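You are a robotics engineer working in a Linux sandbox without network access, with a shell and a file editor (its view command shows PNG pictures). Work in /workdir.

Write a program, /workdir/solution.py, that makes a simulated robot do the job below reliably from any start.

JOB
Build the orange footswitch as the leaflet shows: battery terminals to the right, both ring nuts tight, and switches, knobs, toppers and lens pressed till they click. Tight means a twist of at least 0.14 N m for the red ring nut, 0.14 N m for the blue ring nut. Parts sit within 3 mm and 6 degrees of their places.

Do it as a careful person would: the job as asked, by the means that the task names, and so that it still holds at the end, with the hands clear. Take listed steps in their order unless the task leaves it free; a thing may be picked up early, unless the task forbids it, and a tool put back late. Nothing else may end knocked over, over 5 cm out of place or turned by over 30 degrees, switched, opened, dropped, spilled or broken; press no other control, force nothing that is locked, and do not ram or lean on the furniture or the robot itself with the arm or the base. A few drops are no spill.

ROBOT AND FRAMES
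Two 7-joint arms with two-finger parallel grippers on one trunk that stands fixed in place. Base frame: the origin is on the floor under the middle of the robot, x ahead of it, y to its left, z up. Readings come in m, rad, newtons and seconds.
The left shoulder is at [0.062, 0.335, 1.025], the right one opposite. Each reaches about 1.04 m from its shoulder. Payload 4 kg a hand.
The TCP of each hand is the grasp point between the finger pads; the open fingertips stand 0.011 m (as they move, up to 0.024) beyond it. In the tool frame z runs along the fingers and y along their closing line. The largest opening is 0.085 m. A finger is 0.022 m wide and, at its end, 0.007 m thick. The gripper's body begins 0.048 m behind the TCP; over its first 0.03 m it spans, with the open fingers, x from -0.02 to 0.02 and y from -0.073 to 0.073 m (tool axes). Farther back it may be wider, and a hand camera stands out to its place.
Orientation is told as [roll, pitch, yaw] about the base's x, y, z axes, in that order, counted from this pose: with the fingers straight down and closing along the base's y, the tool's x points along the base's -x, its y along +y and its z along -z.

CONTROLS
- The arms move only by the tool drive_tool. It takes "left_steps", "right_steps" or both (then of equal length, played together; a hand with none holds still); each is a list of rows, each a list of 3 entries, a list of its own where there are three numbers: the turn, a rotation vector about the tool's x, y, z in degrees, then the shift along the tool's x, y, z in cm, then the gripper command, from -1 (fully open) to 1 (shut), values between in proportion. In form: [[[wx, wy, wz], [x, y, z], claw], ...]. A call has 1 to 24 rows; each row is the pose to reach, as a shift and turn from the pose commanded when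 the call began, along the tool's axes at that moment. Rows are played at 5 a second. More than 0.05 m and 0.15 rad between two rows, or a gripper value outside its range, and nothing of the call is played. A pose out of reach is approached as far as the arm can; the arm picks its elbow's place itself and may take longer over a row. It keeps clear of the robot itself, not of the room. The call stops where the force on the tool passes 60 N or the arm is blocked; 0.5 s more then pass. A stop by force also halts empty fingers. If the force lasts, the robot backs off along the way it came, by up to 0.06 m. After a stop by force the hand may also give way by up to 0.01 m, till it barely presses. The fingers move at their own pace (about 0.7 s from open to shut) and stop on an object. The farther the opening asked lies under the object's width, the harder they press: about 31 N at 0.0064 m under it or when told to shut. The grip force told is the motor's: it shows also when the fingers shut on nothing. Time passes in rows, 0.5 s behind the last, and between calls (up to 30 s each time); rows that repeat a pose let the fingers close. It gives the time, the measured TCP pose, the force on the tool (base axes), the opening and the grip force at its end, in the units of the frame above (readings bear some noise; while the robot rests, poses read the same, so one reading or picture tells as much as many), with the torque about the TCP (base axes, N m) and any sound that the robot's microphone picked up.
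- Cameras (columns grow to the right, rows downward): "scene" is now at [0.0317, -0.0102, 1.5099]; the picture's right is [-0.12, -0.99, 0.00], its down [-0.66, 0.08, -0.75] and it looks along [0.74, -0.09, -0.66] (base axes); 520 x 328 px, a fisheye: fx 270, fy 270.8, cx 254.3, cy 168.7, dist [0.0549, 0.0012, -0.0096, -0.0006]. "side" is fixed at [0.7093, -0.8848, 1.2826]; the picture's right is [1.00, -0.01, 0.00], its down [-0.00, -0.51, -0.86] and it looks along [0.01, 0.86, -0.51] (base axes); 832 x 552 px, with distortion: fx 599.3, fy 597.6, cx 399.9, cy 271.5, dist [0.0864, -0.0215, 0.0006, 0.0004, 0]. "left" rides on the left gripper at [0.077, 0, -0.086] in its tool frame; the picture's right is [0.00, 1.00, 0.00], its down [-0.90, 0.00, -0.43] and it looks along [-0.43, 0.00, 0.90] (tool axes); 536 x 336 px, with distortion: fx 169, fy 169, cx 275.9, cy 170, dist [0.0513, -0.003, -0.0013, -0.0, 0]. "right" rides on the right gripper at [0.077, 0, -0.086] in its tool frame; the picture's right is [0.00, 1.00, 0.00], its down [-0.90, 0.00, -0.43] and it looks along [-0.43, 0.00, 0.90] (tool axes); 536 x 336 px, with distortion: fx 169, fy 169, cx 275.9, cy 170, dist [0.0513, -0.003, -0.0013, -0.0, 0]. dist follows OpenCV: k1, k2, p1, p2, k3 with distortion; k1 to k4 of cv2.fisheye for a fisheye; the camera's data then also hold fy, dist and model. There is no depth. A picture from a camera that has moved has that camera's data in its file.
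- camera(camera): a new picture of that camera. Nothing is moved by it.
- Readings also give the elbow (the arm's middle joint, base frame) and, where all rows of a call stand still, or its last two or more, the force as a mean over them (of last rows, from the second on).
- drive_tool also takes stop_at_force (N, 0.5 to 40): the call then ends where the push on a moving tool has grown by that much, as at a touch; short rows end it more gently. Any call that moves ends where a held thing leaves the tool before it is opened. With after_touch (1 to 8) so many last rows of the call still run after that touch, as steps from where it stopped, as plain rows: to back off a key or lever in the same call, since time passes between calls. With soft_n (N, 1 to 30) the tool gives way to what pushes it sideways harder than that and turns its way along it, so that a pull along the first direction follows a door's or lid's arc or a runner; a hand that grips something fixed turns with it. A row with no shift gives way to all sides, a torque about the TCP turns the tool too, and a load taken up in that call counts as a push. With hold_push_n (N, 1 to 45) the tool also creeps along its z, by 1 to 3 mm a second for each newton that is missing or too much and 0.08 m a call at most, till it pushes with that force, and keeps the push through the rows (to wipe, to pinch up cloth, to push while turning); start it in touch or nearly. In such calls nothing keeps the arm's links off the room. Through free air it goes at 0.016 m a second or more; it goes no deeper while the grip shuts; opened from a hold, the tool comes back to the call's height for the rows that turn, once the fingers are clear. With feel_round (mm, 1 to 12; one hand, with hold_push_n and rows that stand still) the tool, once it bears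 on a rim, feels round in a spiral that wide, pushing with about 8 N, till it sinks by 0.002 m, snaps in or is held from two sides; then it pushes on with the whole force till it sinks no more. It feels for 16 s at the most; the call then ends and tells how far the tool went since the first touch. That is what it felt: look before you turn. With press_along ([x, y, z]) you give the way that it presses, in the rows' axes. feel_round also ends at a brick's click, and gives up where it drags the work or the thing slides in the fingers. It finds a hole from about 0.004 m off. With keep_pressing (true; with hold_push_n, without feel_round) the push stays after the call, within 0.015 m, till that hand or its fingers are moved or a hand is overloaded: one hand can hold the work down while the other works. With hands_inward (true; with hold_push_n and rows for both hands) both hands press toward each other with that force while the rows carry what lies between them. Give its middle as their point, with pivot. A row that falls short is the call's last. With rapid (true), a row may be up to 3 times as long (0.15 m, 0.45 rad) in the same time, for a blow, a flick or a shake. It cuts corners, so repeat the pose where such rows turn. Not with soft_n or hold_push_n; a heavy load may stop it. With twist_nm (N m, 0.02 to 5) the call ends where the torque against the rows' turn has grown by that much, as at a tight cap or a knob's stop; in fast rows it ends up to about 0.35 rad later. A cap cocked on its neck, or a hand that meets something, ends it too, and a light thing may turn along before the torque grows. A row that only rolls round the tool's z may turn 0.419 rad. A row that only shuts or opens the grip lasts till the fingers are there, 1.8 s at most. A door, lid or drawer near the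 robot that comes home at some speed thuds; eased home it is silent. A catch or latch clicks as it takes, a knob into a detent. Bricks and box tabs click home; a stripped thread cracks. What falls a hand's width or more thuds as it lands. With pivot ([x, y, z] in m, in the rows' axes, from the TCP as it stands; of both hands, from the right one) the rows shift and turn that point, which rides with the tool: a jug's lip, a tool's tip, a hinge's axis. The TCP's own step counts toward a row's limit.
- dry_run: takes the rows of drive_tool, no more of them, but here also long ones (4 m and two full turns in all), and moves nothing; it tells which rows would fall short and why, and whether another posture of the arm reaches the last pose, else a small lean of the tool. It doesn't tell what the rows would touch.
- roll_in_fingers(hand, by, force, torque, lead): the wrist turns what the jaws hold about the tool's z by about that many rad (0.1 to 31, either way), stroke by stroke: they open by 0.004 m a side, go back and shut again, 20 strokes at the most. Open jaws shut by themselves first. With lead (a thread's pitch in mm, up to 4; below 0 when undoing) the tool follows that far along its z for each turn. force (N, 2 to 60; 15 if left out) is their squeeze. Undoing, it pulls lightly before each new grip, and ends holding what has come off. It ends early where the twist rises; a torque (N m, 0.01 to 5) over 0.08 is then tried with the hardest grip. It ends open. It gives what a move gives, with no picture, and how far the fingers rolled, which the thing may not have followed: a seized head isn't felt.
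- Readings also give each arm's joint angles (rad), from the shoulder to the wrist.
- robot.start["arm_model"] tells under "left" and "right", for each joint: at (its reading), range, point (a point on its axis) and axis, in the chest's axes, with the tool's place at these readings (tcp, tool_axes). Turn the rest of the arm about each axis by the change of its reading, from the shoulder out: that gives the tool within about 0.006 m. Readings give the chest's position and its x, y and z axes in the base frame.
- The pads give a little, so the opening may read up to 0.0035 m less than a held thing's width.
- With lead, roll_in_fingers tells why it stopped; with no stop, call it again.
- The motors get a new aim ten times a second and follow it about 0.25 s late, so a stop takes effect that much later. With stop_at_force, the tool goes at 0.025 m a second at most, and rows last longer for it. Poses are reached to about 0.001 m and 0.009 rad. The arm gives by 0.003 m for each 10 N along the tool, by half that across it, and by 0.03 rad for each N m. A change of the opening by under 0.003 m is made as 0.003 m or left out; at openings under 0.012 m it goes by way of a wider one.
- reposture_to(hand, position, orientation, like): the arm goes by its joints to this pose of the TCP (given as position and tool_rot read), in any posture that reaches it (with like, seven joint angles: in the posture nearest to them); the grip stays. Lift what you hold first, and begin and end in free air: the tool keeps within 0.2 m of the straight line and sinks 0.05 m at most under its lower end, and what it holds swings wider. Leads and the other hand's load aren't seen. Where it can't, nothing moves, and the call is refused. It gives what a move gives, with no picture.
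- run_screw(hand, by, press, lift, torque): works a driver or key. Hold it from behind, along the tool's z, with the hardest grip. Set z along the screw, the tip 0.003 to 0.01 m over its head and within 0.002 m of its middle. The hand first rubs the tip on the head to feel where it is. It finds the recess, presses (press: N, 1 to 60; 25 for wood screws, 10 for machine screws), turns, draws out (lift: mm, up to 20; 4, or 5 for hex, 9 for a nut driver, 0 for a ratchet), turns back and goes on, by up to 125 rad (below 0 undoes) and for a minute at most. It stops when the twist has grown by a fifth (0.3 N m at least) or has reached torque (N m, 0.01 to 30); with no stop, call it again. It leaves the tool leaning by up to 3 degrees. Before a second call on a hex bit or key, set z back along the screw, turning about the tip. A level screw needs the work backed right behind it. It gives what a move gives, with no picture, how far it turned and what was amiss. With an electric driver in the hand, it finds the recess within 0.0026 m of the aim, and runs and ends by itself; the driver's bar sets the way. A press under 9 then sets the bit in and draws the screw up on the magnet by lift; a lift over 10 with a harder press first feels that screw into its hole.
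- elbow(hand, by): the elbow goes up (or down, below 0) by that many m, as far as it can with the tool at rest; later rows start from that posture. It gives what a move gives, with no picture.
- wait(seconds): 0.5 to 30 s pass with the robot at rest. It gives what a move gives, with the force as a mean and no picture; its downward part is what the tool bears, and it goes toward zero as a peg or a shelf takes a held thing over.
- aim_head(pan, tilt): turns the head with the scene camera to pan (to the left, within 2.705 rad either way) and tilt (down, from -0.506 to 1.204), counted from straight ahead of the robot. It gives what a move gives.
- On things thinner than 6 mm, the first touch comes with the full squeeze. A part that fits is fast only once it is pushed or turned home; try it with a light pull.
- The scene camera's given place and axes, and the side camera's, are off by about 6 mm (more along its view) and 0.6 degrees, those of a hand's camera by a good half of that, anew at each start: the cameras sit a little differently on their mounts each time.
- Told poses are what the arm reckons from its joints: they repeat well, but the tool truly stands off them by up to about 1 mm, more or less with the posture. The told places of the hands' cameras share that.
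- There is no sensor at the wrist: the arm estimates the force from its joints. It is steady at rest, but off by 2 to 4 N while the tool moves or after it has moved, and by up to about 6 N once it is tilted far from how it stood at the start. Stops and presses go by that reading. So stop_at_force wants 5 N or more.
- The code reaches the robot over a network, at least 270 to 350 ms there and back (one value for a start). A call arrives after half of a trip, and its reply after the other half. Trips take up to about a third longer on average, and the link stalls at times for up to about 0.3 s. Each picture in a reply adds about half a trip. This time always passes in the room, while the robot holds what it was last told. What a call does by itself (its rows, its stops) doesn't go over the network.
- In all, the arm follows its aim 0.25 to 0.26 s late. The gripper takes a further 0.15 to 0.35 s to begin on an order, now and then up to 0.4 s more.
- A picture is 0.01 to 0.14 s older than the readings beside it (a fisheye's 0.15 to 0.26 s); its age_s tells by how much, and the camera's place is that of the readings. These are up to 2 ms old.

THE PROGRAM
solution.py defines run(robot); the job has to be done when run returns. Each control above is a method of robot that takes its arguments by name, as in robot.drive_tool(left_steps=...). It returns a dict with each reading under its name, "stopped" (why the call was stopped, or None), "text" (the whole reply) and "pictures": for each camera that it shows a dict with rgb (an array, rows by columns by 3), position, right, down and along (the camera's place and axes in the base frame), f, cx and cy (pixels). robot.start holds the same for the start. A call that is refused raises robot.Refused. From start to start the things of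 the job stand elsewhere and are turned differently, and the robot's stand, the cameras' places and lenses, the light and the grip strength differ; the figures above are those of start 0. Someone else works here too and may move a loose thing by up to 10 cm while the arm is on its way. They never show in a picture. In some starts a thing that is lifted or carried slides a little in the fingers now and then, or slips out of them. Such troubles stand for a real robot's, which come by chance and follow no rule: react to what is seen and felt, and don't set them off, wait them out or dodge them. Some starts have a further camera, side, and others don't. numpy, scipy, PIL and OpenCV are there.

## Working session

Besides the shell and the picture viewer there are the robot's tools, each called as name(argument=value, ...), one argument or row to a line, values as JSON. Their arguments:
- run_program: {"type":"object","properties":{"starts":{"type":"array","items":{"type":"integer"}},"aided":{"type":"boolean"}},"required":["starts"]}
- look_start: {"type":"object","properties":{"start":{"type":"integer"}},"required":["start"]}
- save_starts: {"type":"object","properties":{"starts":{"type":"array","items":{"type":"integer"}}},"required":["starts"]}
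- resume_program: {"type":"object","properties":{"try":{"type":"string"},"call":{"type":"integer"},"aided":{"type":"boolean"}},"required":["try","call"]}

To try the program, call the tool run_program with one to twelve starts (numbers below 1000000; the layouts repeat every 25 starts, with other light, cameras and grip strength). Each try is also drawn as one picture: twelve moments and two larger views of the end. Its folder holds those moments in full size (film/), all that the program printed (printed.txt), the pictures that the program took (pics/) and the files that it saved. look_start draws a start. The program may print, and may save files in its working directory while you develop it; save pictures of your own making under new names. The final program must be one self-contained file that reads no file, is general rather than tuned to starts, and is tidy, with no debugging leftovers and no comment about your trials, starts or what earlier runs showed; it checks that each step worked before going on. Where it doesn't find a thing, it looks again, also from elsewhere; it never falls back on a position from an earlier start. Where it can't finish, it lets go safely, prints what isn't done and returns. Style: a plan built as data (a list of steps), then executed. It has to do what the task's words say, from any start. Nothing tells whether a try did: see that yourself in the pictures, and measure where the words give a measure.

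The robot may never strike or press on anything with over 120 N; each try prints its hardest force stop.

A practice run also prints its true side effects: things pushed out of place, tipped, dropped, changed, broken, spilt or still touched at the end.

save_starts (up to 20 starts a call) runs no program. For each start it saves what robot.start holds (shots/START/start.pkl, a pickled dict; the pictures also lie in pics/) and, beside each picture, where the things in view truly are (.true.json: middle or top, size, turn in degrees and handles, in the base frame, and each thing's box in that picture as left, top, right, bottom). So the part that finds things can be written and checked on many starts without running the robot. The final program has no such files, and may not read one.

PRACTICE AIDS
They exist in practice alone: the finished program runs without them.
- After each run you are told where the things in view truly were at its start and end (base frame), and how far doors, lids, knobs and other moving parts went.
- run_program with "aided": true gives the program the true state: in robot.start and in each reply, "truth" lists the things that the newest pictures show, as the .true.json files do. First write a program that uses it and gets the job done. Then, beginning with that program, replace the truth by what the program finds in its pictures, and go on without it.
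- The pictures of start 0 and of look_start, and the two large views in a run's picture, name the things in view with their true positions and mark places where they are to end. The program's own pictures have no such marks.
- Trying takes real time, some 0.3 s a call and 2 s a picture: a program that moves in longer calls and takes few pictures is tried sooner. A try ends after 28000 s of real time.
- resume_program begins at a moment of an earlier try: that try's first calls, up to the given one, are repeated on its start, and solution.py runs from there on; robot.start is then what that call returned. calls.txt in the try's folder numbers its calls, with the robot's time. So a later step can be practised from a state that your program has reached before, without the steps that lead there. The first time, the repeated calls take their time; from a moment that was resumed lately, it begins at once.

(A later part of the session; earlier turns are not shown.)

```bash
cd /workdir/dev; cat src/60_bench.py src/70_porter.py
```

```text
# ------------------------------------------------------------------ looking and getting about

class Bench:
    """Both arms at the bench: how they move over it and what they see on it."""

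    def __init__(self, robot, things):
        self.link, self.things, self.scene = Link(robot), things, None
        self.arms = [Arm(self.link, hand) for hand in HANDS]

    def get_ready(self):
        """Brings the hands over the bench, finds the plate, calibrates the cameras and surveys the parts."""
        for arm in self.arms:
            arm.go(pose([0.64, np.clip(arm.aim[1, 3], -0.35, 0.15), 0.95], arm.aim[:3, :3]))
        for arm in self.arms:
            arm.go(pose([0.66, arm.side * 0.27, 0.91], tool_axes(np.pi)))
            arm.raise_elbow()
        plate, views = self.seek_plate(), []
        for arm in self.arms[::-1]:
            arm.plate = plate
            seen = self.view_plate(arm) + self.view_side(arm)
            arm.camera.mount, arm.plate, share = calibrate(seen, plate)
            print("calib", arm.hand, round(share, 2), arm.plate[:3, 3], round(np.degrees(heading(arm.plate[:3, 0])), 2))  #DBG
            if share < 0.4:
                raise Setback(f"the {arm.hand} camera doesn't show the plate clearly")
            arm.go(self.parking(arm))
            arm.parked = True
            views += seen
        both = sum(arm.plate for arm in self.arms)
        self.scene = Scene(pose(both[:3, 3] / 2, turn(heading(both[:3, 0]) * EZ)), self.things)
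        self.scene.find_cloth(views)
        self.scene.search(views)
        for t in self.things: print(t.name, t.pose is not None and brief(t.pose))  #DBG

    def seek_plate(self):
        for arm in self.arms[::-1]:
            home = arm.aim
            for x, aside in itertools.product((0.74, 0.62), (0.08, 0.28)):
                arm.go(arm.camera_over(np.array([x, arm.side * aside, BENCH_HEIGHT]), np.pi, 0.22), settle=1)
                plate = find_plate(arm.look())
                if plate is not None:
                    return plate
            arm.go(home)
        raise Setback("the plate isn't to be seen")

    def view_plate(self, arm):
        views, outward = [], np.pi - arm.side * np.pi / 2
        for x, aside, yaw, opening in ((0, 0.05, -outward, 0.05), (0.025, 0, np.pi, 0.025), (0, 0.03, outward, WIDEST)):
            arm.go(arm.camera_over(arm.plate[:3, 3] + [x, arm.side * aside, 0], yaw, 0.175), opening, settle=2)
            views.append(arm.look())
        return views

    def view_side(self, arm):
        """Pictures of the arm's half of the bench."""
        views = []
        for x, aside in ((0.065, 0.12), (-0.075, 0.21), (0.065, 0.30), (-0.055, 0.39)):
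            goal = arm.camera_over(arm.plate[:3, 3] + [x, arm.side * aside, 0], np.pi - arm.side * np.pi / 2, 0.205)
            if self.scene:
                self.travel(arm, goal, WIDEST)
            else:
                arm.go(goal, WIDEST, settle=1)
            views.append(arm.look())
        return views

    @staticmethod
    def parking(arm):
        return pose(arm.plate[:3, 3] + [-0.015, arm.side * 0.4, 0.135], tool_axes(np.pi))

    def park(self, arm):
        if not arm.parked:
            self.fly(arm, self.parking(arm))
            arm.parked = True

    def travel(self, arm, goal, opening=None):
        """Takes the arm to a pose, once the other one is out of the way."""
        for other in self.arms:
            if other is not arm:
                self.park(other)
        arm.parked = False
        self.fly(arm, goal, opening)

    def fly(self, arm, goal, opening=None):
        """Goes up, over all that is or may be on the bench, and down, swinging out no farther than needed."""
        points, step = gripper_points(40, 85), 0.045
        if arm.load:
            points, step = np.vstack([points, apply(arm.load.held, arm.load.thing.kind.skin[::5])]), 0.03
        farthest = max(0.88, *(apply(T, points)[:, 0].max() for T in (arm.aim, goal)))

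        def across(height):
            a, b = (shifted(T, max(height - T[2, 3], 0) * EZ) for T in (arm.aim, goal))
            return [shifted(T, min(farthest - apply(T, points)[:, 0].max(), 0) * EX)
                    for T in [a] + arm.route(a, b, step)]

        path = across(0)
        dense = np.array([shifted(a, f * (b - a)[:3, 3]) for a, b in zip(path, path[1:]) for f in (0, 0.33, 0.67)] + [goal])
        tallest = max((X[:, 2].max() for X in self.scene.bodies(t for t in self.things if not t.mounted)), default=0)
        far = np.linalg.norm((goal - arm.aim)[:2, 3]) > 0.1
        rise = overlap(dense, points, self.scene.clutter(tallest * far)) + 0.012
        ascent = []
        if rise.max() > 0:
            path = across((dense[:, 2, 3] + rise)[rise > 0].max())
            ascent = between(arm.aim, path[0], step)
            path += path[-1:] + between(path[-1], goal, step)
        arm.move(ascent + path, opening, settle=2, late=len(ascent))
        arm.raise_elbow()

    def vantage(self, arm, point, earlier):
        """A tool pose that shows the point closely and at a slant, from another side than the earlier views."""
        axes = [turn(-lean * DEG * EY) @ tool_axes(yaw * DEG) for lean in (0, 20, 40) for yaw in range(0, 360, 15)]
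        rays = [MOUNT[:3, :3] @ [0, np.sin(a), np.cos(a)] for a in np.radians([-20, -5, 7])]
        options = [(pose(point - R @ (MOUNT[:3, 3] + far * ray), R), R @ ray, far)
                   for R, ray, far in itertools.product(axes, rays, (0.135, 0.15, 0.17, 0.2, 0.24, 0.3))]
        T, ray, far = (np.array(column) for column in zip(*options))
        line = point - ray[:, None] * np.arange(0.04, 0.13, 0.01)[:, None]
        cost = far / 0.01 + 0.5 * abs(arm.posture(T)[2] - arm.roll) + 12 * (1 + T[:, 2, 2])
        cost += 10 * (self.scene.cloth.at(line) > line[..., 2]).any(1) + 12 * abs(np.arccos(-ray[:, 2]) - 0.55)
        for view in earlier:
            cost += 12 * np.clip(1 - np.arccos(np.clip(ray @ unit(point - view.eye[:3, 3]), -1, 1)) / 0.75, 0, 1)
        fits = arm.reaches(T) & (ray[:, 2] < -0.55)
        fits[fits] = overlap(T[fits], gripper_points(85), self.scene.clutter()) < -0.012
        if not fits.any():
            raise Setback(f"the {arm.hand} hand can't get a view of {point.round(2)}")
        return T[np.where(fits, cost, np.inf).argmin()]

    def nearest_arm(self, point):
        return self.arms[0] if point[1] > 0 else self.arms[1]

    def view_point(self, arm, point, earlier=()):
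        self.travel(arm, self.vantage(arm, point, earlier), WIDEST)
        return arm.look()

    def see_plate(self, arm, view):
        """Follows the plate, which has some play in its jig: by the sockets, or by the cover once that is on."""
        cover = [t for t in self.things if t.mounted and t.kind is COVER]
        kind, place = (LID, inv(self.scene.plate) @ cover[0].pose) if cover else (PLATE, np.eye(4))
        front = self.scene.bodies(t for t in self.things if t.mounted
                                  and (t.pose[2, 3] > self.scene.level + 0.04 or not cover))
        if arm.load:
            front += [apply(view.tool @ arm.load.held, piece.corners) for piece in arm.load.thing.kind.pieces]
        free = view.free & ~view.paint(front, inv(view.eye), 1)

        def moved(plate, x):
            return nudged(plate, [x[0], x[1], 0, 0, 0, x[2]])

        x, share = fit(lambda x: [Sight(view, kind, inv(view.eye) @ moved(arm.plate, x) @ place, free)],  #DBG
                       [MM, MM, 0.01], (4, 3, 2), 12)  #DBG
        print("plate", (x[:2] / MM).round(1), round(x[2] / DEG, 2), round(share, 2)); NOTE("plate", view, kind, moved(arm.plate, x) @ place, free)  #DBG
        x, _ = fit(lambda x: [Sight(view, kind, inv(view.eye) @ moved(arm.plate, x) @ place, free)],
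                   [MM, MM, 0.01], (4, 3, 2), 12)
        for each in self.arms:
            each.plate = moved(each.plate, x)

    def survey(self):
        """Looks over the whole bench anew, for all parts that are still loose."""
        views = []
        for arm in sorted(self.arms, key=lambda arm: arm.parked):
            views += [self.view_point(arm, arm.plate[:3, 3] + [0, arm.side * 0.05, 0.04])] + self.view_side(arm)
        for thing in self.things:
            if not thing.mounted:
                thing.forget()
        self.scene.search(views)
        for t in self.things: t.mounted or print("  survey", t.name, t.pose is not None and brief(t.pose))  #DBG

    def seek(self, thing):
        """Looks at one part of the bench after another, beginning where the thing last was, till it is found."""
        centre = self.scene.plate[:3, 3]
        trace = centre if thing.trace is None else np.r_[thing.trace[:2], self.scene.level]
        points = [centre + [x, y, 0] for x in (-0.14, 0, 0.14) for y in np.linspace(-0.48, 0.48, 7)]
        views = []
        for point in [trace, trace] + sorted(points, key=lambda point: np.linalg.norm(point - trace)):
            views = views[-1:] + [self.view_point(self.nearest_arm(point), point, views[-1:])]
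            self.scene.search(views)
            print("seek", thing.name, point.round(2), thing.pose is not None and brief(thing.pose))  #DBG
            if thing.pose is not None:
                return
        raise Setback(f"the {thing.name} isn't to be found")

    def examine(self, thing, arm):
        """Looks closely at where the thing was, from a third side too if it lies oddly. Returns whether it is there."""
        scene, point = self.scene, thing.pose[:3, 3]
        support, views = scene.support(thing), []
        for count in (2, 3):
            while len(views) < count:
                views.append(self.view_point(arm, point, views))
            value, P = scene.best_pose(thing, point, views, support)
            print("examine", thing.name, len(views), round(value, 2), P is not None and brief(P)); P is not None and [NOTE("exam", q.view, thing, P, q.free) for q in scene.witness(thing, point, views)(P)]; TRUE(thing, P)  #DBG
            if value < 0.3:
                break
            point = P[:3, 3]
            if value > 0.78 and P[2, 2] > -0.1 and abs(P[2, :3]).max() > 0.998:
                break
        if value > FOUND - 0.1:
            thing.pose, thing.views = P, views
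            return True
        scene.mirages.append((thing.kind, thing.pose[:3, 3]))
        thing.forget()
        scene.search(views)
        return False

    def locate(self, thing, arm=None):
        """Makes sure where the thing lies now, as this arm sees it if it is still there."""
        for _ in range(4):
            if thing.pose is None:
                self.seek(thing)
            if self.examine(thing, arm or self.nearest_arm(thing.pose[:3, 3])):
                return
            arm = None
        raise Setback(f"the {thing.name} isn't to be made out")


# ------------------------------------------------------------------ taking parts and putting them down

class Porter(Bench):
    """Takes parts and puts them down. `shunned` are the tool poses that went wrong with the part at hand."""

    def __init__(self, robot, things):
        super().__init__(robot, things)
        self.shunned = []

    @staticmethod
    def span(kind, held):
        """How far a thing in this pose in the tool frame reaches toward each pad."""
        x, y, z = apply(held, kind.skin).T
        y = y[(abs(x) < 0.014) & (z < 0.026)]
        return np.array([y.min(initial=0), y.max(initial=0)])

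    def opening_for(self, thing, T):
        """How far to open the fingers round the thing, and the tool pose T raised as that asks for."""
        girth, hard = 2 * abs(self.span(thing.kind, inv(T) @ thing.pose)).max(), self.scene.obstacles(thing)
        openings = [min(round(girth / MM + spare), 85) for spare in SPARES]
        near = [overlap(T[None], gripper_points(opening), hard.widened(2))[0] for opening in openings]
        opening = openings[np.argmin(np.maximum(near, 0) - np.array(SPARES) * 0.1 * MM)]
        rise = np.clip(overlap(T[None], gripper_points(opening), hard)[0], 0, 3 * MM)
        return opening * MM, shifted(T, rise * approach(T))

    @staticmethod
    def clearance(thing, T, opening):
        """How far the tool has to rise from T for its fingertips to be well over the thing."""
        top = apply(thing.pose, thing.kind.corners)[:, 2].max()
        return max(top + 8 * MM - apply(T, finger_bodies(opening)[0])[:, 2].min(), 0.012)

    def centre_load(self, arm):
        """Follows how the pads push the held thing: to their middle, and square to them as far as its width shows."""
        load, kind = arm.load, arm.load.thing.kind
        y, excess = load.held[1, :3], arm.width - load.width
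        axis = unit(y * [1, 1, 0]) if kind.spins == 24 else np.round(y / abs(y).max() * 0.51)
        kept = excess / max(np.ptp(self.span(kind, load.held)) - load.width, excess) if excess > MM else 0
        load.held = nudged(load.held, np.r_[0, 0, 0, (1 - kept) * swing(load.held[:3, :3] @ axis, EY)])
        load.held[1, 3] -= self.span(kind, load.held).mean() if kept else load.held[1, 3]

    def last_look(self, arm, thing):
        """How the thing's pose has to be corrected, or None if it isn't there any more."""
        view, point = arm.look(), thing.pose[:3, 3]
        views = [view] + [v for v in thing.views if v.camera is arm.camera]
        P = slide(thing.pose, self.scene.witness(thing, point, views, 2))
        value = score(self.scene.witness(thing, point, [view])(P))
        print("hover", round(value, 2), brief(P), ((P - thing.pose)[:3, 3] / MM).round(1)); [NOTE("hover", q.view, thing, P, q.free) for q in self.scene.witness(thing, point, [view])(P)]  #DBG
        if value < 0.2 or np.linalg.norm(P[:3, 3] - point) > 5 * MM:
            return None
        round_and_upright = thing.kind.spins == 24 and abs(P[2, 2]) > 0.9
        return pose(P[:3, 3] - point) if round_and_upright else P @ inv(thing.pose)

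    def pick(self, thing, move, seen=True):
        """Takes the thing, after a last look if it has been `seen` where it lies.

        Returns whether that went as planned. If not, the hand is empty and clear of the thing.
        """
        arm = move.arm
        opening, T = self.opening_for(thing, move.pick)
        over = self.clearance(thing, T, opening)
        self.travel(arm, shifted(T, max(over + 4 * MM, 0.025) * approach(T)), max(opening, 0.045))
        correction = self.last_look(arm, thing) if seen else np.eye(4)
        if correction is None:
            return False
        thing.pose, T = correction @ thing.pose, correction @ T
        arm.go(shifted(T, over * approach(T)), opening, settle=2)
        top = apply(thing.pose, thing.kind.pieces[0].corners)[:, 2].max()
        depth = top - apply(T, finger_bodies(opening)[0])[:, 2].min()
        if arm.touch(T, 10, 3 * MM * (depth < 3 * MM), 5 * MM) > max(0.4 * depth, 3 * MM):
            arm.rise(over)
            raise Setback(f"the fingers met something at the {thing.name}")
        T, square = arm.tool, (move.width + 1) * MM
        held = inv(T) @ thing.pose
        if not square - 5 * MM < arm.grip(0) < max(square, np.ptp(self.span(thing.kind, held))) + 2.5 * MM:
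            print("wrong width", round(arm.width / MM, 1))  #DBG
            arm.grip(max(opening, arm.width + 5 * MM))
            arm.rise(over)
            return False
        arm.load = Load(thing, held, min(arm.width, square), T)
        self.centre_load(arm)
        print("grip", round(arm.width / MM, 1), np.degrees(turn_of(arm.load.held[:3, :3] @ held[:3, :3].T)).round(1), (arm.load.held - held)[:3, 3].round(4) / MM)  #DBG
        thing.forget()
        return True

    def see_load(self, arm):
        """Finds how the thing sits in the fingers now; returns the view."""
        load, view = arm.load, arm.look()
        self.centre_load(arm)
        free = self.scene.unhidden(view, load.thing, apply(view.tool, load.held[:3, 3]))

        def sights(x):
            return [Sight(view, load.thing.kind, inv(arm.camera.mount) @ nudged(load.held, x), free)]

        x, _ = fit(sights, [MM, 0.5 * MM, 2 * MM, 0.01, 0.04, 0.01], (9, 6, 4, 3, 3), 16)
        print("in hand", round(score(sights(0 * x)), 2), round(score(sights(x)), 2), (x[:3] / MM).round(1), np.degrees(x[3:]).round(1), round(arm.width / MM, 1)); NOTE("held", view, load.thing, nudged(load.held, x), free)  #DBG
        load.held = nudged(load.held, x)
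        return view

    @staticmethod
    def tool_for(load, goal, near):
        """The tool pose nearest to `near` that has the held thing at the goal."""
        T, spins = goal @ inv(load.held), load.thing.kind.spins
        spin = turn_of(goal[:3, :3].T @ near[:3, :3] @ T[:3, :3].T @ goal[:3, :3])[2]
        return goal @ spun(spin - wrap(spin, 2 * np.pi / spins) * (spins < 24)) @ inv(load.held)

    def let_go(self, arm):
        """Opens the fingers a little and draws them out. The thing is taken to lie where it was held."""
        load, arm.load = arm.load, None
        load.thing.pose = arm.tool @ load.held
        opening, _ = self.opening_for(load.thing, arm.tool)
        arm.grip(max(opening, arm.width + 4 * MM))
        arm.rise(self.clearance(load.thing, arm.aim, opening))

    def put_down(self, arm, goal, planned):
        """Stands the held thing on the board in the goal pose, with the tool about as planned."""
        load = arm.load
        print("stop", brief(planned, True))  #DBG
        self.travel(arm, shifted(planned, 0.025 * EZ))
        self.see_load(arm)
        T = self.tool_for(load, goal, planned)
        arm.go(shifted(T, 0.02 * EZ))
        if arm.touch(T, 6, 4 * MM, 3 * MM) > 8 * MM:
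            self.shunned.append(planned)
            raise Setback(f"something is in the way of putting the {load.thing.name} down")
        self.let_go(arm)
        load.thing.pose[2, 3] = self.scene.level - load.thing.kind.lowest(load.thing.pose[:3, :3])

    def free_hands(self):
        """Puts what is still held back where it was taken from, and notes where a thing was lost."""
        for arm in self.arms:
            if arm.load and self.link.clicked:
                self.let_go(arm)
            elif arm.load:
                load, arm.load = arm.load, None
                load.thing.trace = arm.tool[:3, 3]
                load.width = min(load.width, arm.grip(0))
                if load.width > MM:
                    arm.load = load
                    if np.linalg.norm((arm.tool - load.origin)[:3, 3]) > 0.02:
                        self.travel(arm, shifted(load.origin, 0.03 * EZ))
                    arm.touch(load.origin, 6, 3 * MM)
                    self.let_go(arm)
```

```bash
cd /workdir/dev; cat src/80_builder.py src/90_main.py; cat t_dev.py mk.sh build.py sum.sh nv.py
```

```text
# ------------------------------------------------------------------ mounting the parts

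ATTEMPTS = 6


class Builder(Porter):
    """Carries out the steps of the plan."""

    def bring(self, step):
        """Gets the part into a grip in which it can be mounted and returns that move, or None if the part
        turns out to have fallen onto its seat. A part that was mounted in vain is taken off first."""
        thing, seat, arm = step.thing, step.seat(self.scene.plate), None
        for _ in range(8):
            loose, thing.mounted = not thing.mounted, False
            if loose:
                self.locate(thing, arm)
                if np.linalg.norm((thing.pose - seat)[:3, 3]) < 4 * MM and thing.kind.apart(thing.pose, seat) < 10 * DEG:
                    return None
            planner = Planner(self.scene, self.arms, step, self.shunned)
            move = planner.first_move(straight=loose)
            print("move", move.arm.hand, brief(move.pick, True), move.place is not None and brief(move.place, True))  #DBG
            arm = move.arm
            self.shunned.append(move.pick)
            if self.pick(thing, move, seen=loose):
                self.shunned.pop()
                arm.rise(0.015 + (0 if loose else step.entry))
                if move.place is not None:
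                    return move
                self.put_down(arm, *planner.stop_for(arm))
        raise Setback(f"the {thing.name} couldn't be got into a good grip")

    def insert(self, step, move):
        """Lowers the held part onto its seat, and gives it a firm push if it is one that clicks."""
        arm, load, T, clicks = move.arm, move.arm.load, move.place, step.action == "press"
        for _ in range(3):
            T = self.tool_for(load, step.seat(arm.plate), T)
            self.travel(arm, shifted(T, min(step.entry + 0.045, 0.09) * EZ))
            self.see_plate(arm, self.see_load(arm))
            T = self.tool_for(load, step.seat(arm.plate), T)
            above = shifted(T, (step.entry + 5 * MM) * EZ)
            if np.linalg.norm(arm.within_reach(above) - above) > MM:
                break
            arm.go(above, settle=1)
            fingers = overlap(T[None], gripper_points(round(arm.width / MM)), self.scene.obstacles())[0]
            allowed = max(fingers, 0) + 4 * MM
            state = lambda tag: print(tag, ((inv(step.seat(arm.plate)) @ arm.tool @ load.held)[:3, 3] / MM).round(1), "allowed", round(allowed / MM, 1), np.round(arm.read("contact_force"), 1), self.link.clicked)  #DBG
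            state("above")  #DBG
            if arm.touch(T, 7, 8 * MM) > allowed:
                state("rim")  #DBG
                arm.feel_round(PUSH if clicks else 10)
            state("touch")  #DBG
            if clicks and self.link.clicked:
                return
            if arm.tool[2, 3] - T[2, 3] < allowed:
                if clicks:
                    arm.push()
                    state("push")  #DBG
                return
            arm.rise(above[2, 3] - arm.aim[2, 3])
        self.shunned += [load.origin, move.place]
        raise Setback(f"the {step.thing.name} doesn't go onto its seat")

    def place(self, step):
        """Puts the part on its seat and lets go of it."""
        move = self.bring(step)
        if move:
            self.insert(step, move)
            self.let_go(move.arm)
        step.thing.pose, step.thing.mounted = step.seat(self.scene.plate), True

    def arm_for(self, step):
        """The arm at work, if it reaches the part's seat with its fingers straight down; else the nearer one."""
        T = pose(step.seat(self.scene.plate)[:3, 3] + 0.04 * EZ, tool_axes(np.pi))
        return min(self.arms, key=lambda arm: (not arm.reaches(T), arm.parked, np.linalg.norm(T[:3, 3] - arm.shoulder)))

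    def sits_right(self, step):
        """Whether pictures, from a second side if need be, show the part on its seat."""
        thing, arm, views = step.thing, min(self.arms, key=lambda arm: arm.parked), []
        for _ in range(2):
            views.append(self.view_point(arm, thing.pose[:3, 3], views))
            if thing.kind is not COVER:
                self.see_plate(arm, views[-1])
            seat = step.seat(arm.plate)
            sights = self.scene.witness(thing, seat[:3, 3], views)
            x, _ = fit(lambda x: sights(nudged(seat, x)), [4 * MM] * 3 + [0.07] * 3, (6, 4, 3, 2), 30)
            there, best = score(sights(seat)), score(sights(nudged(seat, x)))
            print("mounted", round(there, 2), round(best, 2), (x[:3] / MM).round(1), np.degrees(x[3:]).round(1)); [NOTE("mounted", q.view, thing, nudged(seat, x), q.free) for q in sights(seat)]; TRUE(thing, seat)  #DBG
            near = np.linalg.norm(x[:3]) < 3 * MM and thing.kind.apart(seat, nudged(seat, x)) < 6 * DEG
            if max(there, best) > 0.4 and (near or there > best - 0.08):
                return True
        return False

    def fingertips_at(self, arm, point, yaw, opening):
        """The tool pose that has the fingertips at the point, leaning as little as the arm's reach allows."""
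        outward = unit((point - arm.shoulder) * [1, 1, 0])
        for lean in (0, 1, 2, 4, 8, 14, 22):
            R = turn(lean * DEG * np.cross(outward, EZ)) @ tool_axes(yaw)
            T = pose(point - tip_depth(opening) * R[:, 2], R)
            if arm.reaches(T):
                return T
        raise Setback(f"the {arm.hand} hand doesn't reach {point.round(2)}")

    def press_on_top(self, step):
        """Presses on the part with shut fingers."""
        arm, top = self.arm_for(step), step.thing.kind.corners[:, 2].max()
        T = self.fingertips_at(arm, apply(step.seat(arm.plate), top * EZ), np.pi - arm.side * np.pi / 2, 0)
        self.travel(arm, shifted(T, 0.015 * EZ), 0)
        arm.touch(T, 7, 4 * MM)
        print("thumb", round((arm.tool - T)[2, 3] / MM, 1))  #DBG
        arm.push()
        print("thumb", round((arm.tool - T)[2, 3] / MM, 1), self.link.clicked)  #DBG
        arm.rise(0.015)

    def tighten(self, step):
        """Turns a ring nut down. Returns whether it is tight: the twist has risen, and it is felt at the thread's end."""
        arm, height, gap, twisted = self.arm_for(step), 2 * step.thing.kind.middle, np.inf, False
        yaw = np.pi + heading(step.thing.pose[:3, 3] - arm.shoulder) + 1.0

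        def tool_at(z, opening):
            foot = apply(arm.plate, step.place - THREAD * EZ)
            return self.fingertips_at(arm, foot + z * EZ, yaw, opening)

        self.travel(arm, shifted(tool_at(height, 0.015), 0.025 * EZ), 0.034)
        self.see_plate(arm, arm.look())
        for _ in range(6):
            top, before = tool_at(height, 0.015), gap
            arm.go(shifted(top, (min(gap, THREAD + 5 * MM) + 5 * MM) * EZ), 0.015, settle=3)
            gap = arm.touch(top, 6, 4 * MM, 1.5 * MM)
            arm.rise(5 * MM)
            print("nut", round(gap / MM, 1), twisted); TRUE(step.thing, step.thing.pose)  #DBG
            if twisted and gap < 2.5 * MM:
                return True
            if gap > THREAD + 5 * MM or not twisted and gap > max(before - MM, 2.5 * MM):
                break
            way = np.clip(gap + MM, 2 * MM, 4.5 * MM)
            arm.grip(0.034)
            arm.touch(tool_at(max(gap, way) + 1.5 * MM, 0.024), 10)
            if twisted:
                arm.turn_nut(-np.pi)
                arm.grip(0.034)
            twisted = arm.turn_nut(2 * np.pi * way / PITCH)
            arm.grip(0.034)
            arm.rise(height + 5 * MM)
        return False

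    def lay(self, step):
        if not (step.thing.mounted and self.sits_right(step)):
            self.place(step)
            if not self.sits_right(step):
                raise Setback(f"the {step.thing.name} doesn't sit right")

    def press(self, step):
        if not self.link.clicked:
            self.place(step)
        for _ in range(2):
            if not self.link.clicked:
                self.press_on_top(step)
        if not self.link.clicked:
            raise Setback(f"the {step.thing.name} hasn't clicked")
        step.thing.pose, step.thing.mounted = step.seat(self.scene.plate), True

    def screw(self, step):
        if not step.thing.mounted:
            self.lay(step)
        if not self.tighten(step):
            self.place(step)
            raise Setback(f"the {step.thing.name} didn't run down its thread")
        step.thing.pose = shifted(step.seat(self.scene.plate), -THREAD * EZ)

    def carry_out(self, step):
        """Does a step, with a new look at everything after each setback. Returns whether it is done."""
        self.link.clicked, self.shunned = False, []
        for attempt in range(ATTEMPTS):
            try:
                if self.scene is None:
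                    self.get_ready()
                elif attempt:
                    self.free_hands()
                    self.survey()
                self.scene.mirages = []
                getattr(self, step.action)(step)
                return True
            except Exception as setback:
                print(f"Setback with the {step.thing.name}: {setback}")
                isinstance(setback, Setback) or print(traceback.format_exc())  #DBG
        return False

    def withdraw(self):
        """Lets go safely and takes the hands clear of the work."""
        for _ in range(3):
            try:
                self.free_hands()
                for arm in self.arms if self.scene else ():
                    self.park(arm)
                return
            except Exception as setback:
                print(f"Setback while withdrawing: {setback}")


def run(robot):
    plan = make_plan()
    builder = Builder(robot, [step.thing for step in plan])
    while plan and builder.carry_out(plan[0]):
        plan.pop(0)
    builder.withdraw()
    if plan:
        print("Not done:", ", ".join(f"{step.action} the {step.thing.name}" for step in plan))
    else:
        print("The footswitch is built.")


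import pickle,time,traceback,os,zlib
DEBUG=True
np.set_printoptions(suppress=True,linewidth=200,precision=4)
_out=print
def print(*a,file_='log.txt',**k):
    _out(*a,**k,file=open(file_,'a'))
def brief(P,tool=False):
    if tool:
        e=Rotation.from_matrix(P[:3,:3]@FINGERS_DOWN).as_euler('ZYX',degrees=True).round().astype(int)
        return f'({P[0,3]:.3f},{P[1,3]:.3f},{P[2,3]:.3f}) {e[0]%360}/{e[1]}/{e[2]}'
    return f'({P[0,3]:.4f},{P[1,3]:.4f},{P[2,3]:.4f}) up {P[2,:3].round(2)} yaw {np.degrees(heading(P[:3,0])):.0f}'
PICS=[]
TRUTH=[None]
def NOTE(tag,view,thing,P,free):
    if TRUTH[0] and tag=='held':
        W=view.tool@P;k=thing.kind;c=apply(W,np.array([k.corners.min(0),k.corners.max(0)]).mean(0))
        t=min(TRUTH[0],key=lambda t:np.linalg.norm(t['centre']-c))
        print('   truth',t['name'],((c-t['centre'])/MM).round(1),'tilt',t['tilt'],round(np.degrees(angle(W[:3,2],EZ)),1),'yaw',t['yaw'],round(np.degrees(heading(W[:3,0])),1))
    pickle.dump((tag,view.n,getattr(thing,'name',None) or ('lid' if thing is LID else 'plate'),P,np.packbits(free)),open('notes.pkl','ab'))
def TRUE(thing,P):
    if TRUTH[0] and P is not None:
        k=thing.kind;c=apply(P,np.array([k.corners.min(0),k.corners.max(0)]).mean(0))
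        t=min([t for t in TRUTH[0] if t['name'].split()[-1]==thing.name.split()[-1]] or TRUTH[0],key=lambda t:np.linalg.norm(t['centre']-c))
        print('   TRUE',t['name'],((c-t['centre'])/MM).round(1),'tilt',t['tilt'],round(np.degrees(angle(P[:3,2],EZ)),1),'yaw',t['yaw'],round(np.degrees(heading(P[:3,0])),1),t.get('foot_top_z'))
_look=Arm.look
def look(self):
    v=_look(self);v.n=len(PICS)
    PICS.append(1);pickle.dump((self.link.robot.last,self.hand,v.width,self.camera.mount,self.camera.board),open('views.pkl','ab'))
    print('  view',v.n,self.hand,brief(v.tool,True),file_='replies.txt');return v
Arm.look=look
def stream(p):
    f=open(p,'rb');o=[]
    while True:
        try:o.append(pickle.load(f))
        except EOFError:return o
class Proxy:
    def __init__(s,r,n=0): s.r,s.n,s.start,s.Refused=r,n,r.start,r.Refused
    def __getattr__(s,name):
        def f(**k):
            rep=getattr(s.r,name)(**k);s.n+=1
            if name=='camera': s.last=rep['pictures'][k['camera']];TRUTH[0]=rep.get('truth')
            o={a:(len(b) if 'steps' in a else np.round(b,3).tolist() if not isinstance(b,str) else b) for a,b in k.items()}
            h='left' if 'left_steps' in k or k.get('hand')=='left' else 'right'
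            if name!='camera':
                ex=[l for l in rep['text'].split('\n') if not l.startswith(('clock','left_','right_','chest','head pan','left joints','right joints'))]
                _out(s.n,name.replace('drive_tool',''),*[f'{a}={b}' for a,b in o.items()],'|t',rep.get('clock'),*[(np.round(rep[h+'_'+q],4).tolist()) for q in('position','tool_rot','contact_force','wrist_torque','width','gripper_force')],*ex,file=open('replies.txt','a'))
            if rep.get('stopped') and ('as much as was asked' not in rep['stopped'] or '(hand on' in rep['stopped']) or 'heard' in rep['text'] or name=='drive_tool' and 'out of reach' in rep['text']: print('  call',s.n,(rep['stopped'] or ''.join(re.findall('out of reach.*',rep['text']))[45:]).replace('the force on the tool changed by as much as was asked','TOUCH')[:110],re.findall('heard:.*',rep['text']))
            if 0: print('  call',s.n,rep['stopped'][:150].replace('the force on the tool changed by as much as was asked; the commanded pose now lies on the row\'s line, as far along as the tool got','TOUCH').replace('the force on the tool changed by as much as was asked','TOUCH')[:90])
            return rep
        return f
def save(b,i,n):
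    sc=b.scene
    if sc is None: return
    pickle.dump(dict(n=n,rd={k:v for k,v in b.link.readings.items() if k not in('pictures','truth')},arms=[dict(bias=a.bias,aim=a.aim,opening=a.opening,plate=a.plate,parked=a.parked,mount=a.camera.mount,board=a.camera.board) for a in b.arms],
        plate=sc.plate,ground=zlib.compress(pickle.dumps(sc.ground.cells),1),cloth=zlib.compress(pickle.dumps(sc.cloth.cells),1),
        things=[(t.pose,t.mounted,[v.n for v in t.views]) for t in b.things]),open(f'state{i}.pkl','wb'))
def restore(b,folder,i,copy=True):
    d=pickle.load(open(f'{folder}/state{i}.pkl','rb'));pics=stream(f'{folder}/views.pkl')
    for a,s in zip(b.arms,d['arms']):
        a.bias,a.aim,a.opening,a.plate,a.parked,a.camera.mount,a.camera.board=[s[k] for k in('bias','aim','opening','plate','parked','mount','board')]
    b.scene=Scene(d['plate'],b.things);b.scene.ground=Relief(pickle.loads(zlib.decompress(d['ground'])));b.scene.cloth=Relief(pickle.loads(zlib.decompress(d['cloth'])))
    V={}
    for t,(P,m,vs) in zip(b.things,d['things']):
        for n in vs:
            if n not in V:
                p=pics[n];V[n]=View(p[0],b.arms[HANDS.index(p[1])].camera,p[2]);V[n].n=len(PICS);PICS.append(1)
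                if copy: pickle.dump(p,open('views.pkl','ab'))
        t.pose,t.mounted,t.views=P,m,[V[n] for n in vs]
    return d
def extra(b,plan): pass
START=int(re.findall(r'start(\d+)',os.getcwd())[-1]) if 'start' in os.getcwd() else -1
def hook(b,plan,i): pass
DROPS={305:{0:.3,3:.25,5:.3,6:.5,14:.3},330:{1:.3,4:.1,7:.4,9:.4,12:.5}}.get(START,{})
STEP=[0]
_insert=Builder.insert
def insert(self,step,move):
    if STEP[0] in DROPS:
        f=DROPS.pop(STEP[0]);arm=move.arm;P=shifted(arm.aim,f*(move.place-arm.aim)[:3,3]*[1,1,0]+0.025*EZ)
        self.fly(arm,P);load,arm.load=arm.load,None;arm.grip(min(arm.width+.02,.085));arm.play([arm.aim]*3);arm.go(shifted(arm.aim,.03*EZ));arm.grip(0);arm.load=load
        print('Setback injected at',brief(P,True))
    return _insert(self,step,move)
Builder.insert=insert
def run(robot):
    plan=make_plan();things=[s.thing for s in plan];R=Proxy(robot);first=0;t0=time.time()
    try:
        if RESUME:
            folder,first='/workdir/runs/'+RESUME[0],RESUME[1]
            d=pickle.load(open(f'{folder}/state{first}.pkl','rb'));R.start={**d['rd'],**robot.start};R.n=d['n']
            b=Builder(R,things);restore(b,folder,first)
        else:
            b=Builder(R,things)
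            try: b.get_ready()
            except Setback as e: print('Setback',e)
        for i in range(first,UPTO):
            STEP[0]=i;save(b,i,R.n);print('=====',i,things[i].name,'call',R.n,'clock',b.link.readings.get('clock'),'real',round(time.time()-t0),'cpu',round(time.process_time()))
            if not b.carry_out(plan[i]): _out('FAILED at',i,things[i].name);break
            if hook(b,plan,i): break
        else:
            save(b,UPTO,R.n);extra(b,plan);_out('done')
        b.withdraw();print('===== end call',R.n,'clock',b.link.readings.get('clock'),'real',round(time.time()-t0),'cpu',round(time.process_time()))
        _out(*[l[:90] for l in open('log.txt') if l.startswith('Setback')][:6],sep='')
    except Exception:
        print(traceback.format_exc());_out(traceback.format_exc()[-400:])
#!/bin/bash
# mk.sh UPTO [folder step]
cd /workdir/dev; python3 build.py 89 t_dev.py
if [ -n "$2" ]; then echo "RESUME=('$2',$3)" >> ../solution.py; python3 -c "import pickle;print('call',pickle.load(open('/workdir/runs/$2/state$3.pkl','rb'))['n'])"; else echo "RESUME=None" >> ../solution.py; fi
echo "UPTO=$1" >> ../solution.py; python3 -m pyflakes ../solution.py 2>/dev/null | head; python3 -c "import ast;ast.parse(open('/workdir/solution.py').read())"
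import sys,glob
files=sorted(glob.glob('/workdir/dev/src/*.py'))
upto=sys.argv[1] if len(sys.argv)>1 else '99'
s=''.join(open(f).read() for f in files if f.split('/')[-1][:2]<=upto)
if len(sys.argv)<=2: s=''.join(l for l in s.splitlines(True) if not l.rstrip().endswith('#DBG'))
for e in sys.argv[2:]: s+='\n'+open(e).read()
open('/workdir/solution.py','w').write(s)
#!/bin/bash
# sum.sh RUNPREFIX : the unusual events of each try
for d in /workdir/runs/$1*; do echo "## $(basename $d) $(grep '===== end' $d/log.txt | cut -c10-)"; grep -a "=====\|^hover\|^mounted\|^examine\|^rim\|Setb\|wrong\|^seek\|^thumb\|^  call\|^in hand\|Error\|^nut" $d/log.txt | awk '/=====/{st=$2} /^hover/&&$2<0.5{printf "%s:h%s ",st,$2} /^examine/{v=($4+0>0&&$4+0<1.3&&$3+0>=2)?$4:($5+0<1.3&&$4+0>=2?$5:$6); if(v<0.62)printf "%s:e%s ",st,v} /^mounted/&&$3<0.6{printf "%s:M%s/%s ",st,$2,$3} /^rim/{printf "%s:rim ",st} /^thumb.*(True|False)/{printf "%s:thumb%s ",st,$3} /^seek/{printf "%s:seek ",st} /Setb|wrong|Error/{printf "\n   %s:%s ",st,substr($0,1,140)} /^  call/&&!/snap|torque asked|it sank/{printf "\n   %s:%s ",st,substr($0,1,140)} END{print ""}'; done
from vt import *
from PIL import Image
def stream(p):
    f=open(p,'rb');o=[]
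    while True:
        try:o.append(pickle.load(f))
        except EOFError:return o
KINDS={s.thing.name:s.thing.kind for s in make_plan()};KINDS['plate']=PLATE;KINDS['lid']=LID
def getview(p):
    c=Camera();c.mount,c.board=p[3],p[4];return View(p[0],c,p[2])
def run_dir(r): return glob.glob(f'/workdir/runs/{int(r):03d}_*')[0] if r.isdigit() else '/workdir/runs/'+r
if __name__=='__main__':
    d=run_dir(sys.argv[1]);P=stream(d+'/views.pkl')
    if sys.argv[2]=='v':   # raw views
        ims=[cv2.putText(P[int(n)][0]['rgb'].copy(),n,(3,14),0,.5,(255,255,0),1) for n in sys.argv[3:]]
        if len(ims)==1: ims=[cv2.resize(ims[0],None,fx=2,fy=2,interpolation=cv2.INTER_CUBIC)];w=1
        else: w=2
    elif sys.argv[2]=='c':   # crops about the fingers
        ims=[cv2.putText(cv2.resize(P[int(n)][0]['rgb'][120:290,191:361],(400,400),interpolation=cv2.INTER_CUBIC),n,(3,14),0,.5,(255,255,0),1) for n in sys.argv[3:]];w=3
    else:
        ims=[];w=5
        for tag,n,name,T,free in stream(d+'/notes.pkl'):
            if sys.argv[2] not in(tag,'all') or (sys.argv[3:] and not any(a in name or a==str(n) for a in sys.argv[3:])): continue
            v=getview(P[n]);free=np.unpackbits(free)[:v.free.size].reshape(v.free.shape)>0
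            ims.append(tile(Sight(v,KINDS[name],inv(v.camera.mount)@T if tag=='held' else inv(v.eye)@T,free),240,txt=f'{n} {tag} {name}'))
    w=min(w,len(ims));ims+=[ims[0]*0]*(-len(ims)%w)
    Image.fromarray(np.vstack([np.hstack(ims[i:i+w]) for i in range(0,len(ims),w)])).save('/workdir/dev/a.png')
```

```bash
cd /workdir/dev; cat vt.py det1.py pl1.py ds.py g1.py ed.py; head -40 /workdir/runs/018_start330/log.txt; python3 nv.py 018_start330 v 4 5 6 7
```

```text
import pickle,numpy as np,glob,sys,time
for f in sorted(glob.glob('/workdir/dev/src/*.py')): exec(compile(open(f).read(),f,'exec'))
np.set_printoptions(precision=2,suppress=True,linewidth=200)
from mont import mont
def tile(s,size=200,reach=2,txt=None):
    w,zoom,labels=s.draw();lo=np.array([w[1].start,w[0].start]);hi=np.array([w[1].stop,w[0].stop])
    c=(lo+hi)/2;r=max(hi-lo)/2+3;lo=c-r;sc=size/(2*r)
    M=np.array([[sc,0,-lo[0]*sc],[0,sc,-lo[1]*sc]])
    rgb=s.view.rgb*np.where(s.free,1,0.6)[...,None].astype(np.float32)
    im=(np.clip(cv2.warpAffine(rgb,M,(size,size),flags=cv2.INTER_CUBIC),0,1)**0.8*255).astype(np.uint8)
    for p in s.kind.pieces:
        if p.colour in('busy','recess',None): cv2.polylines(im,[cv2.convexHull(((s.pixels(p.corners)-lo)*sc).astype(np.int32))],True,(0,255,255),1)
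    for col,P,uv,n in s.borders():
        for q in uv: cv2.circle(im,tuple(np.round((q-lo)*sc).astype(int).tolist()),1,(0,255,0),-1)
    for q in s.match(reach)[0][:,3:5]: cv2.circle(im,tuple(np.round((q-lo)*sc).astype(int).tolist()),0,(255,0,255),-1)
    if txt: cv2.putText(im,txt,(2,12),0,.4,(0,0,0),1)
    return im
def rect(v,o,a,b,ra,rb,sc=6,grid=10,gam=0.75):
    """picture on the plane o + a*s + b*t (mm ranges), b upward"""
    s=np.arange(ra[0],ra[1],1/sc);t=np.arange(rb[1],rb[0],-1/sc);S,T=np.meshgrid(s,t)
    uv=v.project(np.array(o)+(S[...,None]*np.array(a)+T[...,None]*np.array(b))*MM).astype(np.float32)
    im=(np.clip(cv2.remap(v.rgb,uv[...,0],uv[...,1],cv2.INTER_CUBIC),0,1)**gam*255).astype(np.uint8);g=im.copy()
    for k in range(int(np.ceil(ra[0]/grid))*grid,int(ra[1]),grid):
        x=int((k-ra[0])*sc);cv2.line(g,(x,0),(x,len(t)),(0,255,255),1);cv2.putText(im,str(k),(x+1,10),0,.35,(0,0,0),1);cv2.putText(g,str(k),(x+1,10),0,.35,(0,0,0),1)
    for k in range(int(np.ceil(rb[0]/grid))*grid,int(rb[1]),grid):
        y=int((rb[1]-k)*sc);cv2.line(g,(0,y),(len(s),y),(0,255,255),1);cv2.putText(im,str(k),(1,y-1),0,.35,(0,0,0),1);cv2.putText(g,str(k),(1,y-1),0,.35,(0,0,0),1)
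    return cv2.addWeighted(im,.6,g,.4,0)
from ds import *
import vt
def things():
    L=[Thing('green battery',BATTERY),Thing('circuit card',CARD),Thing('orange cover',COVER),Thing('yellow lens',LENS)]
    for c in BUSHINGS: L+=[Thing(c+' stomp switch',switch(c)),Thing(c+' ring nut',nut(c)),Thing(c+' switch topper',topper(c))]
    return L+[Thing('nylon washer',WASHER) for _ in range(2)]+[Thing('fluted knob',KNOB) for _ in range(3)]
def setup(s):
    V,cams,T=load(s);Ps=[]
    for h in HANDS:
        vs=[v for v in V if v.tag=='plate' and v.hand==h];P=find_plate(vs[1])
        if P is None: V=[v for v in V if v.hand!=h];continue
        cams[h].mount,P,sh=calibrate(vs,P);Ps.append(P)
    P=Ps[0].copy();P[:3,3]=np.mean([p[:3,3] for p in Ps],0)
    return Scene(P,things()),V,T
def report(t,T):
    if t.pose is None: return f'{t.name}: MISSING',True
    size=np.array([t.kind.corners.min(0),t.kind.corners.max(0)]);c=apply(t.pose,size.mean(0))
    q=min([q for q in T if q['name']==t.name],key=lambda q:np.linalg.norm(c-q['centre']))
    e=(c-q['centre'])*1e3;tilt=angle(t.pose[:3,2],EZ)/DEG
    dy=wrap(heading(t.pose[:3,0])/DEG-q['yaw'],360/t.kind.spins) if t.kind.spins<24 and q['tilt']<45 else 0
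    bad=np.linalg.norm(e)>2.5 or abs(tilt-q['tilt'])>4 or abs(dy)>3
    return f"{t.name}: e{e.round(1)} tilt {tilt:.0f}/{q['tilt']} dyaw {dy:.1f}",bad
if __name__=='__main__':
  vt.DEBUG='d' in sys.argv
  for s in [int(a) for a in sys.argv[1:] if a.isdigit()] or STARTS:
    sc,V,T=setup(s);t0=time.time()
    vs=[v for v in V if v.tag in('plate','survey')]
    sc.find_cloth(vs);sc.search(vs)
    print('---',s,round(time.time()-t0,1),'s')
    for t in sc.things:
        r,bad=report(t,T)
        if bad or 'a' in sys.argv: print('  ',r)
    mont([tile(q,130,txt=t.name) for t in sc.things if t.pose is not None for q in sc.witness(t,t.pose[:3,3],vs)(t.pose)[:3]],'m0.png',9,1)
from ds import *
import vt
class FL: pass
def fake_arms(py):
    rd={'chest position':[0,0,1.025]}
    for h in HANDS: rd.update({h+'_position':np.zeros(3),h+'_tool_rot':[0,0,0],h+'_width':.085,h+'_joint angles':[0]*7})
    L=FL();L.readings=rd
    A=[Arm(L,h) for h in HANDS]
    for a in A: a.plate=pose([.696,py,.757])
    return A
NAMES={'battery':'green battery','card':'circuit card','cover':'orange cover','washer':'nylon washer','knob':'fluted knob','lens':'yellow lens'}
def tname(p): return NAMES.get(p) or p.replace('switch','stomp switch').replace('topper','switch topper')
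def scene_of(s,plan,rng):
    T=truth(s);py=[t for t in T if t['name']=='circuit card'][0]['centre'][1]-0.21
    sc=Scene(pose([.696,py,.757],turn(-np.pi/2*EZ)),[st.thing for st in plan]);used=[]
    for t in sc.things:
        q=[q for q in T if q['name']==tname(t.name) and not any(q is u for u in used)][0];used.append(q);k=t.kind
        yaw=q['yaw']*DEG;t.mounted=False
        if q['tilt']<45: R=turn(yaw*EZ)
        elif 'battery' in t.name: R=turn(yaw*EZ)@turn(np.pi/2*EX)
        elif q['tilt']>170: R=turn(np.pi*EX)
        else: R=turn((yaw+rng.integers(4)*np.pi/2)*EZ)@turn(np.pi/2*EY)
        c=np.array([k.corners.min(0),k.corners.max(0)]).mean(0);t.pose=pose(np.array(q['centre'])-R@c,R)
        if k.stand: sc.note_stand(t)
        else: t.pose=sc.ground.rest(k,t.pose)
    sc.cloth=sc.cloth.plus([box((600,830),(py*1e3+450,py*1e3+700),(0,810)),box((560,850),(py*1e3-750,py*1e3-445),(0,785))])
    return sc,py
def desc(T): 
    e=Rotation.from_matrix(T[:3,:3]@FINGERS_DOWN).as_euler('ZYX',degrees=True).round().astype(int);return f'({T[0,3]:.2f},{T[1,3]:.2f}) {e[0]%360}/{e[1]}/{e[2]}'
def one(s):
    plan=make_plan();sc,py=scene_of(s,plan,np.random.default_rng(s));A=fake_arms(py);t0=time.time();out=[]
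    for st,t in zip(plan,sc.things):
        o=[]
        for n in range(5):
            try:
                p=Planner(sc,A,st,[]);m=p.first_move();pl=m.place
                if pl is None:
                    m.arm.load=Load(t,inv(m.pick)@t.pose,m.width*MM,m.pick);m.arm.link.readings[m.arm.hand+'_width']=m.width*MM
                    P,pl=p.stop_for(m.arm);t.pose=P
            except Setback as e: o.append('NO WAY');break
            o.append(f'{m.arm.hand[0]} {desc(m.pick)}>{desc(pl)}' if 'v' in sys.argv else m.arm.hand[0])
            if m.place is not None: break
        t.pose=st.seat(sc.plate);t.mounted=True
        if 'v' in sys.argv: out.append('\n  '+t.name+' '+' | '.join(o)) if len(o)>1 or 'NO WAY' in o else 0
        elif len(o)>1 or 'NO WAY' in o: out.append(t.name.replace(' ','_')+':'+''.join(o))
    return ' '.join([str(s),str(round(time.time()-t0))+'s']+out)
if __name__=='__main__':
  import multiprocessing as mp
  print(len(gripper_points(20,30)))
  with mp.Pool(4) as P:
    for o in P.imap(one,[int(a) for a in sys.argv[1:] if a.isdigit()]): print(o)
from vt import *
from truth import truth
STARTS=[0,3,5,11,14,19,20,22,24]
def load(s):
    d='007_start0' if s==0 else f'008_start{s}'
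    log=pickle.load(open(f'/workdir/runs/{d}/log.pkl','rb'))
    cams={h:Camera() for h in HANDS}
    V=[]
    for l in log:
        if l[1]=='side': continue
        v=View(l[2],cams[l[1]],l[3][l[1]+'_width']);v.tag=l[0];v.hand=l[1];V.append(v)
    return V,cams,truth(s)
from nv import *
import vt,glob
def notes(pat,names=None,tags=None):
    for d in sorted(glob.glob('/workdir/runs/'+pat)):
        P=stream(d+'/views.pkl');seen=set()
        for tag,n,name,T,free in stream(d+'/notes.pkl'):
            if (names and not any(a in name for a in names)) or (tags and tag not in tags) or (tag,n,name) in seen: continue
            seen.add((tag,n,name));v=getview(P[n]);free=np.unpackbits(free)[:v.free.size].reshape(v.free.shape)>0
            yield d.split('/')[-1],tag,n,name,Sight(v,KINDS[name],inv(v.camera.mount)@T if tag=='held' else inv(v.eye)@T,free)
if __name__=='__main__':
  I=[];O=[]
  for d,tag,n,name,s in notes('016*',['card','battery']):
    v=s.view;w,zoom,labels=s.draw();m=cv2.resize((labels==1).astype(np.uint8),v.free[w].shape[::-1],interpolation=cv2.INTER_NEAREST)
    hsv=cv2.cvtColor(cv2.GaussianBlur(v.rgb,(0,0),.6),cv2.COLOR_RGB2HSV)
    if name=='card': I.append(hsv[w][(cv2.erode(m,disc(1))>0)&s.free[w]])
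    out=v.free.copy();out[w]=False;out&=cv2.dilate((v.map('green')>.5).astype(np.uint8),disc(10))==0;O.append(hsv[out][::7])
  for A in(np.vstack(I),np.vstack(O)):
    H,_,_=np.histogram2d(A[:,1],A[:,0],[[0,.04,.07,.1,.14,.18,.22,.27,.35,1.1],[0,40,55,70,85,100,115,130,145,160,175,200,360]]);print((H/len(A)*1000).round().astype(int))
def sub(p,*pairs):
    p='/workdir/dev/'+p;s=open(p).read()
    for a,b in zip(pairs[::2],pairs[1::2]):
        assert s.count(a)==1,(p,a,s.count(a)); s=s.replace(a,b)
    open(p,'w').write(s)
calib right 0.72 [ 0.6968 -0.1005  0.7581] -89.84
calib left 0.67 [ 0.696  -0.1003  0.7572] -89.93
battery (0.7858,0.2542,0.7662) up [-0.  0.  1.] yaw -91
red switch (0.6995,0.2908,0.7679) up [1. 0. 0.] yaw -42
blue switch (0.6073,0.2358,0.7679) up [1. 0. 0.] yaw -137
card (0.6813,0.1092,0.7665) up [-0.  0.  1.] yaw -90
cover (0.6089,0.1054,0.7772) up [-0.  0.  1.] yaw -93
washer (0.5492,-0.6291,0.7667) up [-0.  0.  1.] yaw 2
washer False
red ring nut (0.7037,-0.2680,0.7617) up [-0.  0.  1.] yaw -4
blue ring nut (0.7133,-0.3195,0.7617) up [-0.  0.  1.] yaw -0
knob (0.7225,-0.4123,0.7667) up [-0.  0.  1.] yaw -3
knob (0.7415,-0.4600,0.7667) up [-0.  0.  1.] yaw -2
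knob (0.8026,-0.4220,0.7667) up [-0.  0.  1.] yaw 8
red topper (0.5516,-0.2400,0.7637) up [-0. -0.  1.] yaw -10
blue topper (0.5825,-0.3365,0.7637) up [-0.  0.  1.] yaw 0
lens (0.6445,-0.4300,0.7640) up [-0.  0.  1.] yaw -3
===== 0 battery call 44 clock 79.3 real 114 cpu 21
examine battery 2 0.92 (0.7863,0.2547,0.7662) up [-0.  0.  1.] yaw -90
   TRUE green battery [ 0.3 -0.4  0.9] tilt 0 0.0 yaw -90.0 -90.0 [0.757, 0.774]
plan cost 0.2 20.3 True
move left (0.784,0.255,0.784) 180/7/0 False
hover 0.94 (0.7863,0.2547,0.7662) up [-0.  0.  1.] yaw -90 [ 0. -0.  0.]
grip 48.8 [ 0.2 -0.  -0.2] [ 0.  -0.1  0. ]
stop (0.619,-0.101,0.784) 180/7/0
in hand 0.95 0.95 [-0.2  0.1  1.1] [ 0.  -0.4  0. ] 48.8
   truth green battery [ 0.1 -0.6 -0.6] tilt 0 0.3 yaw -90.0 -89.8
examine battery 2 0.88 (0.6216,-0.1005,0.7662) up [-0.  0.  1.] yaw -90
   TRUE green battery [0.6 0.4 0.9] tilt 0 0.0 yaw -90.0 -90.1 [0.757, 0.774]
plan cost 0.2 6.5 True
move right (0.622,-0.100,0.785) 270/0/0 (0.696,-0.100,0.789) 270/0/0
hover 0.54 (0.6220,-0.1008,0.7662) up [-0.  0.  1.] yaw -90 [ 0.4 -0.3  0. ]
grip 26.4 [ 0.2  0.  -0.2] [0. 0. 0.]
in hand 0.57 0.59 [-0.8  0.   0.5] [-0.   1.6  0. ] 26.4
   truth green battery [ 0.7 -1.1  0.3] tilt 0 1.5 yaw -90.0 -89.6
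plate [ 0.1 -0.3] -0.07 0.68
above [-0.  -0.3 15.2] allowed 4.0 [-0.4 -0.2  0.2] False
touch [-0.2  0.5  0.2] allowed 4.0 [-1.1  0.4  1.9] False
plate [ 0.1 -0.1] -0.02 0.88
mounted 0.4 0.44 [ 1.  -3.3 -4.3] [2.2 0.2 0.1]
```

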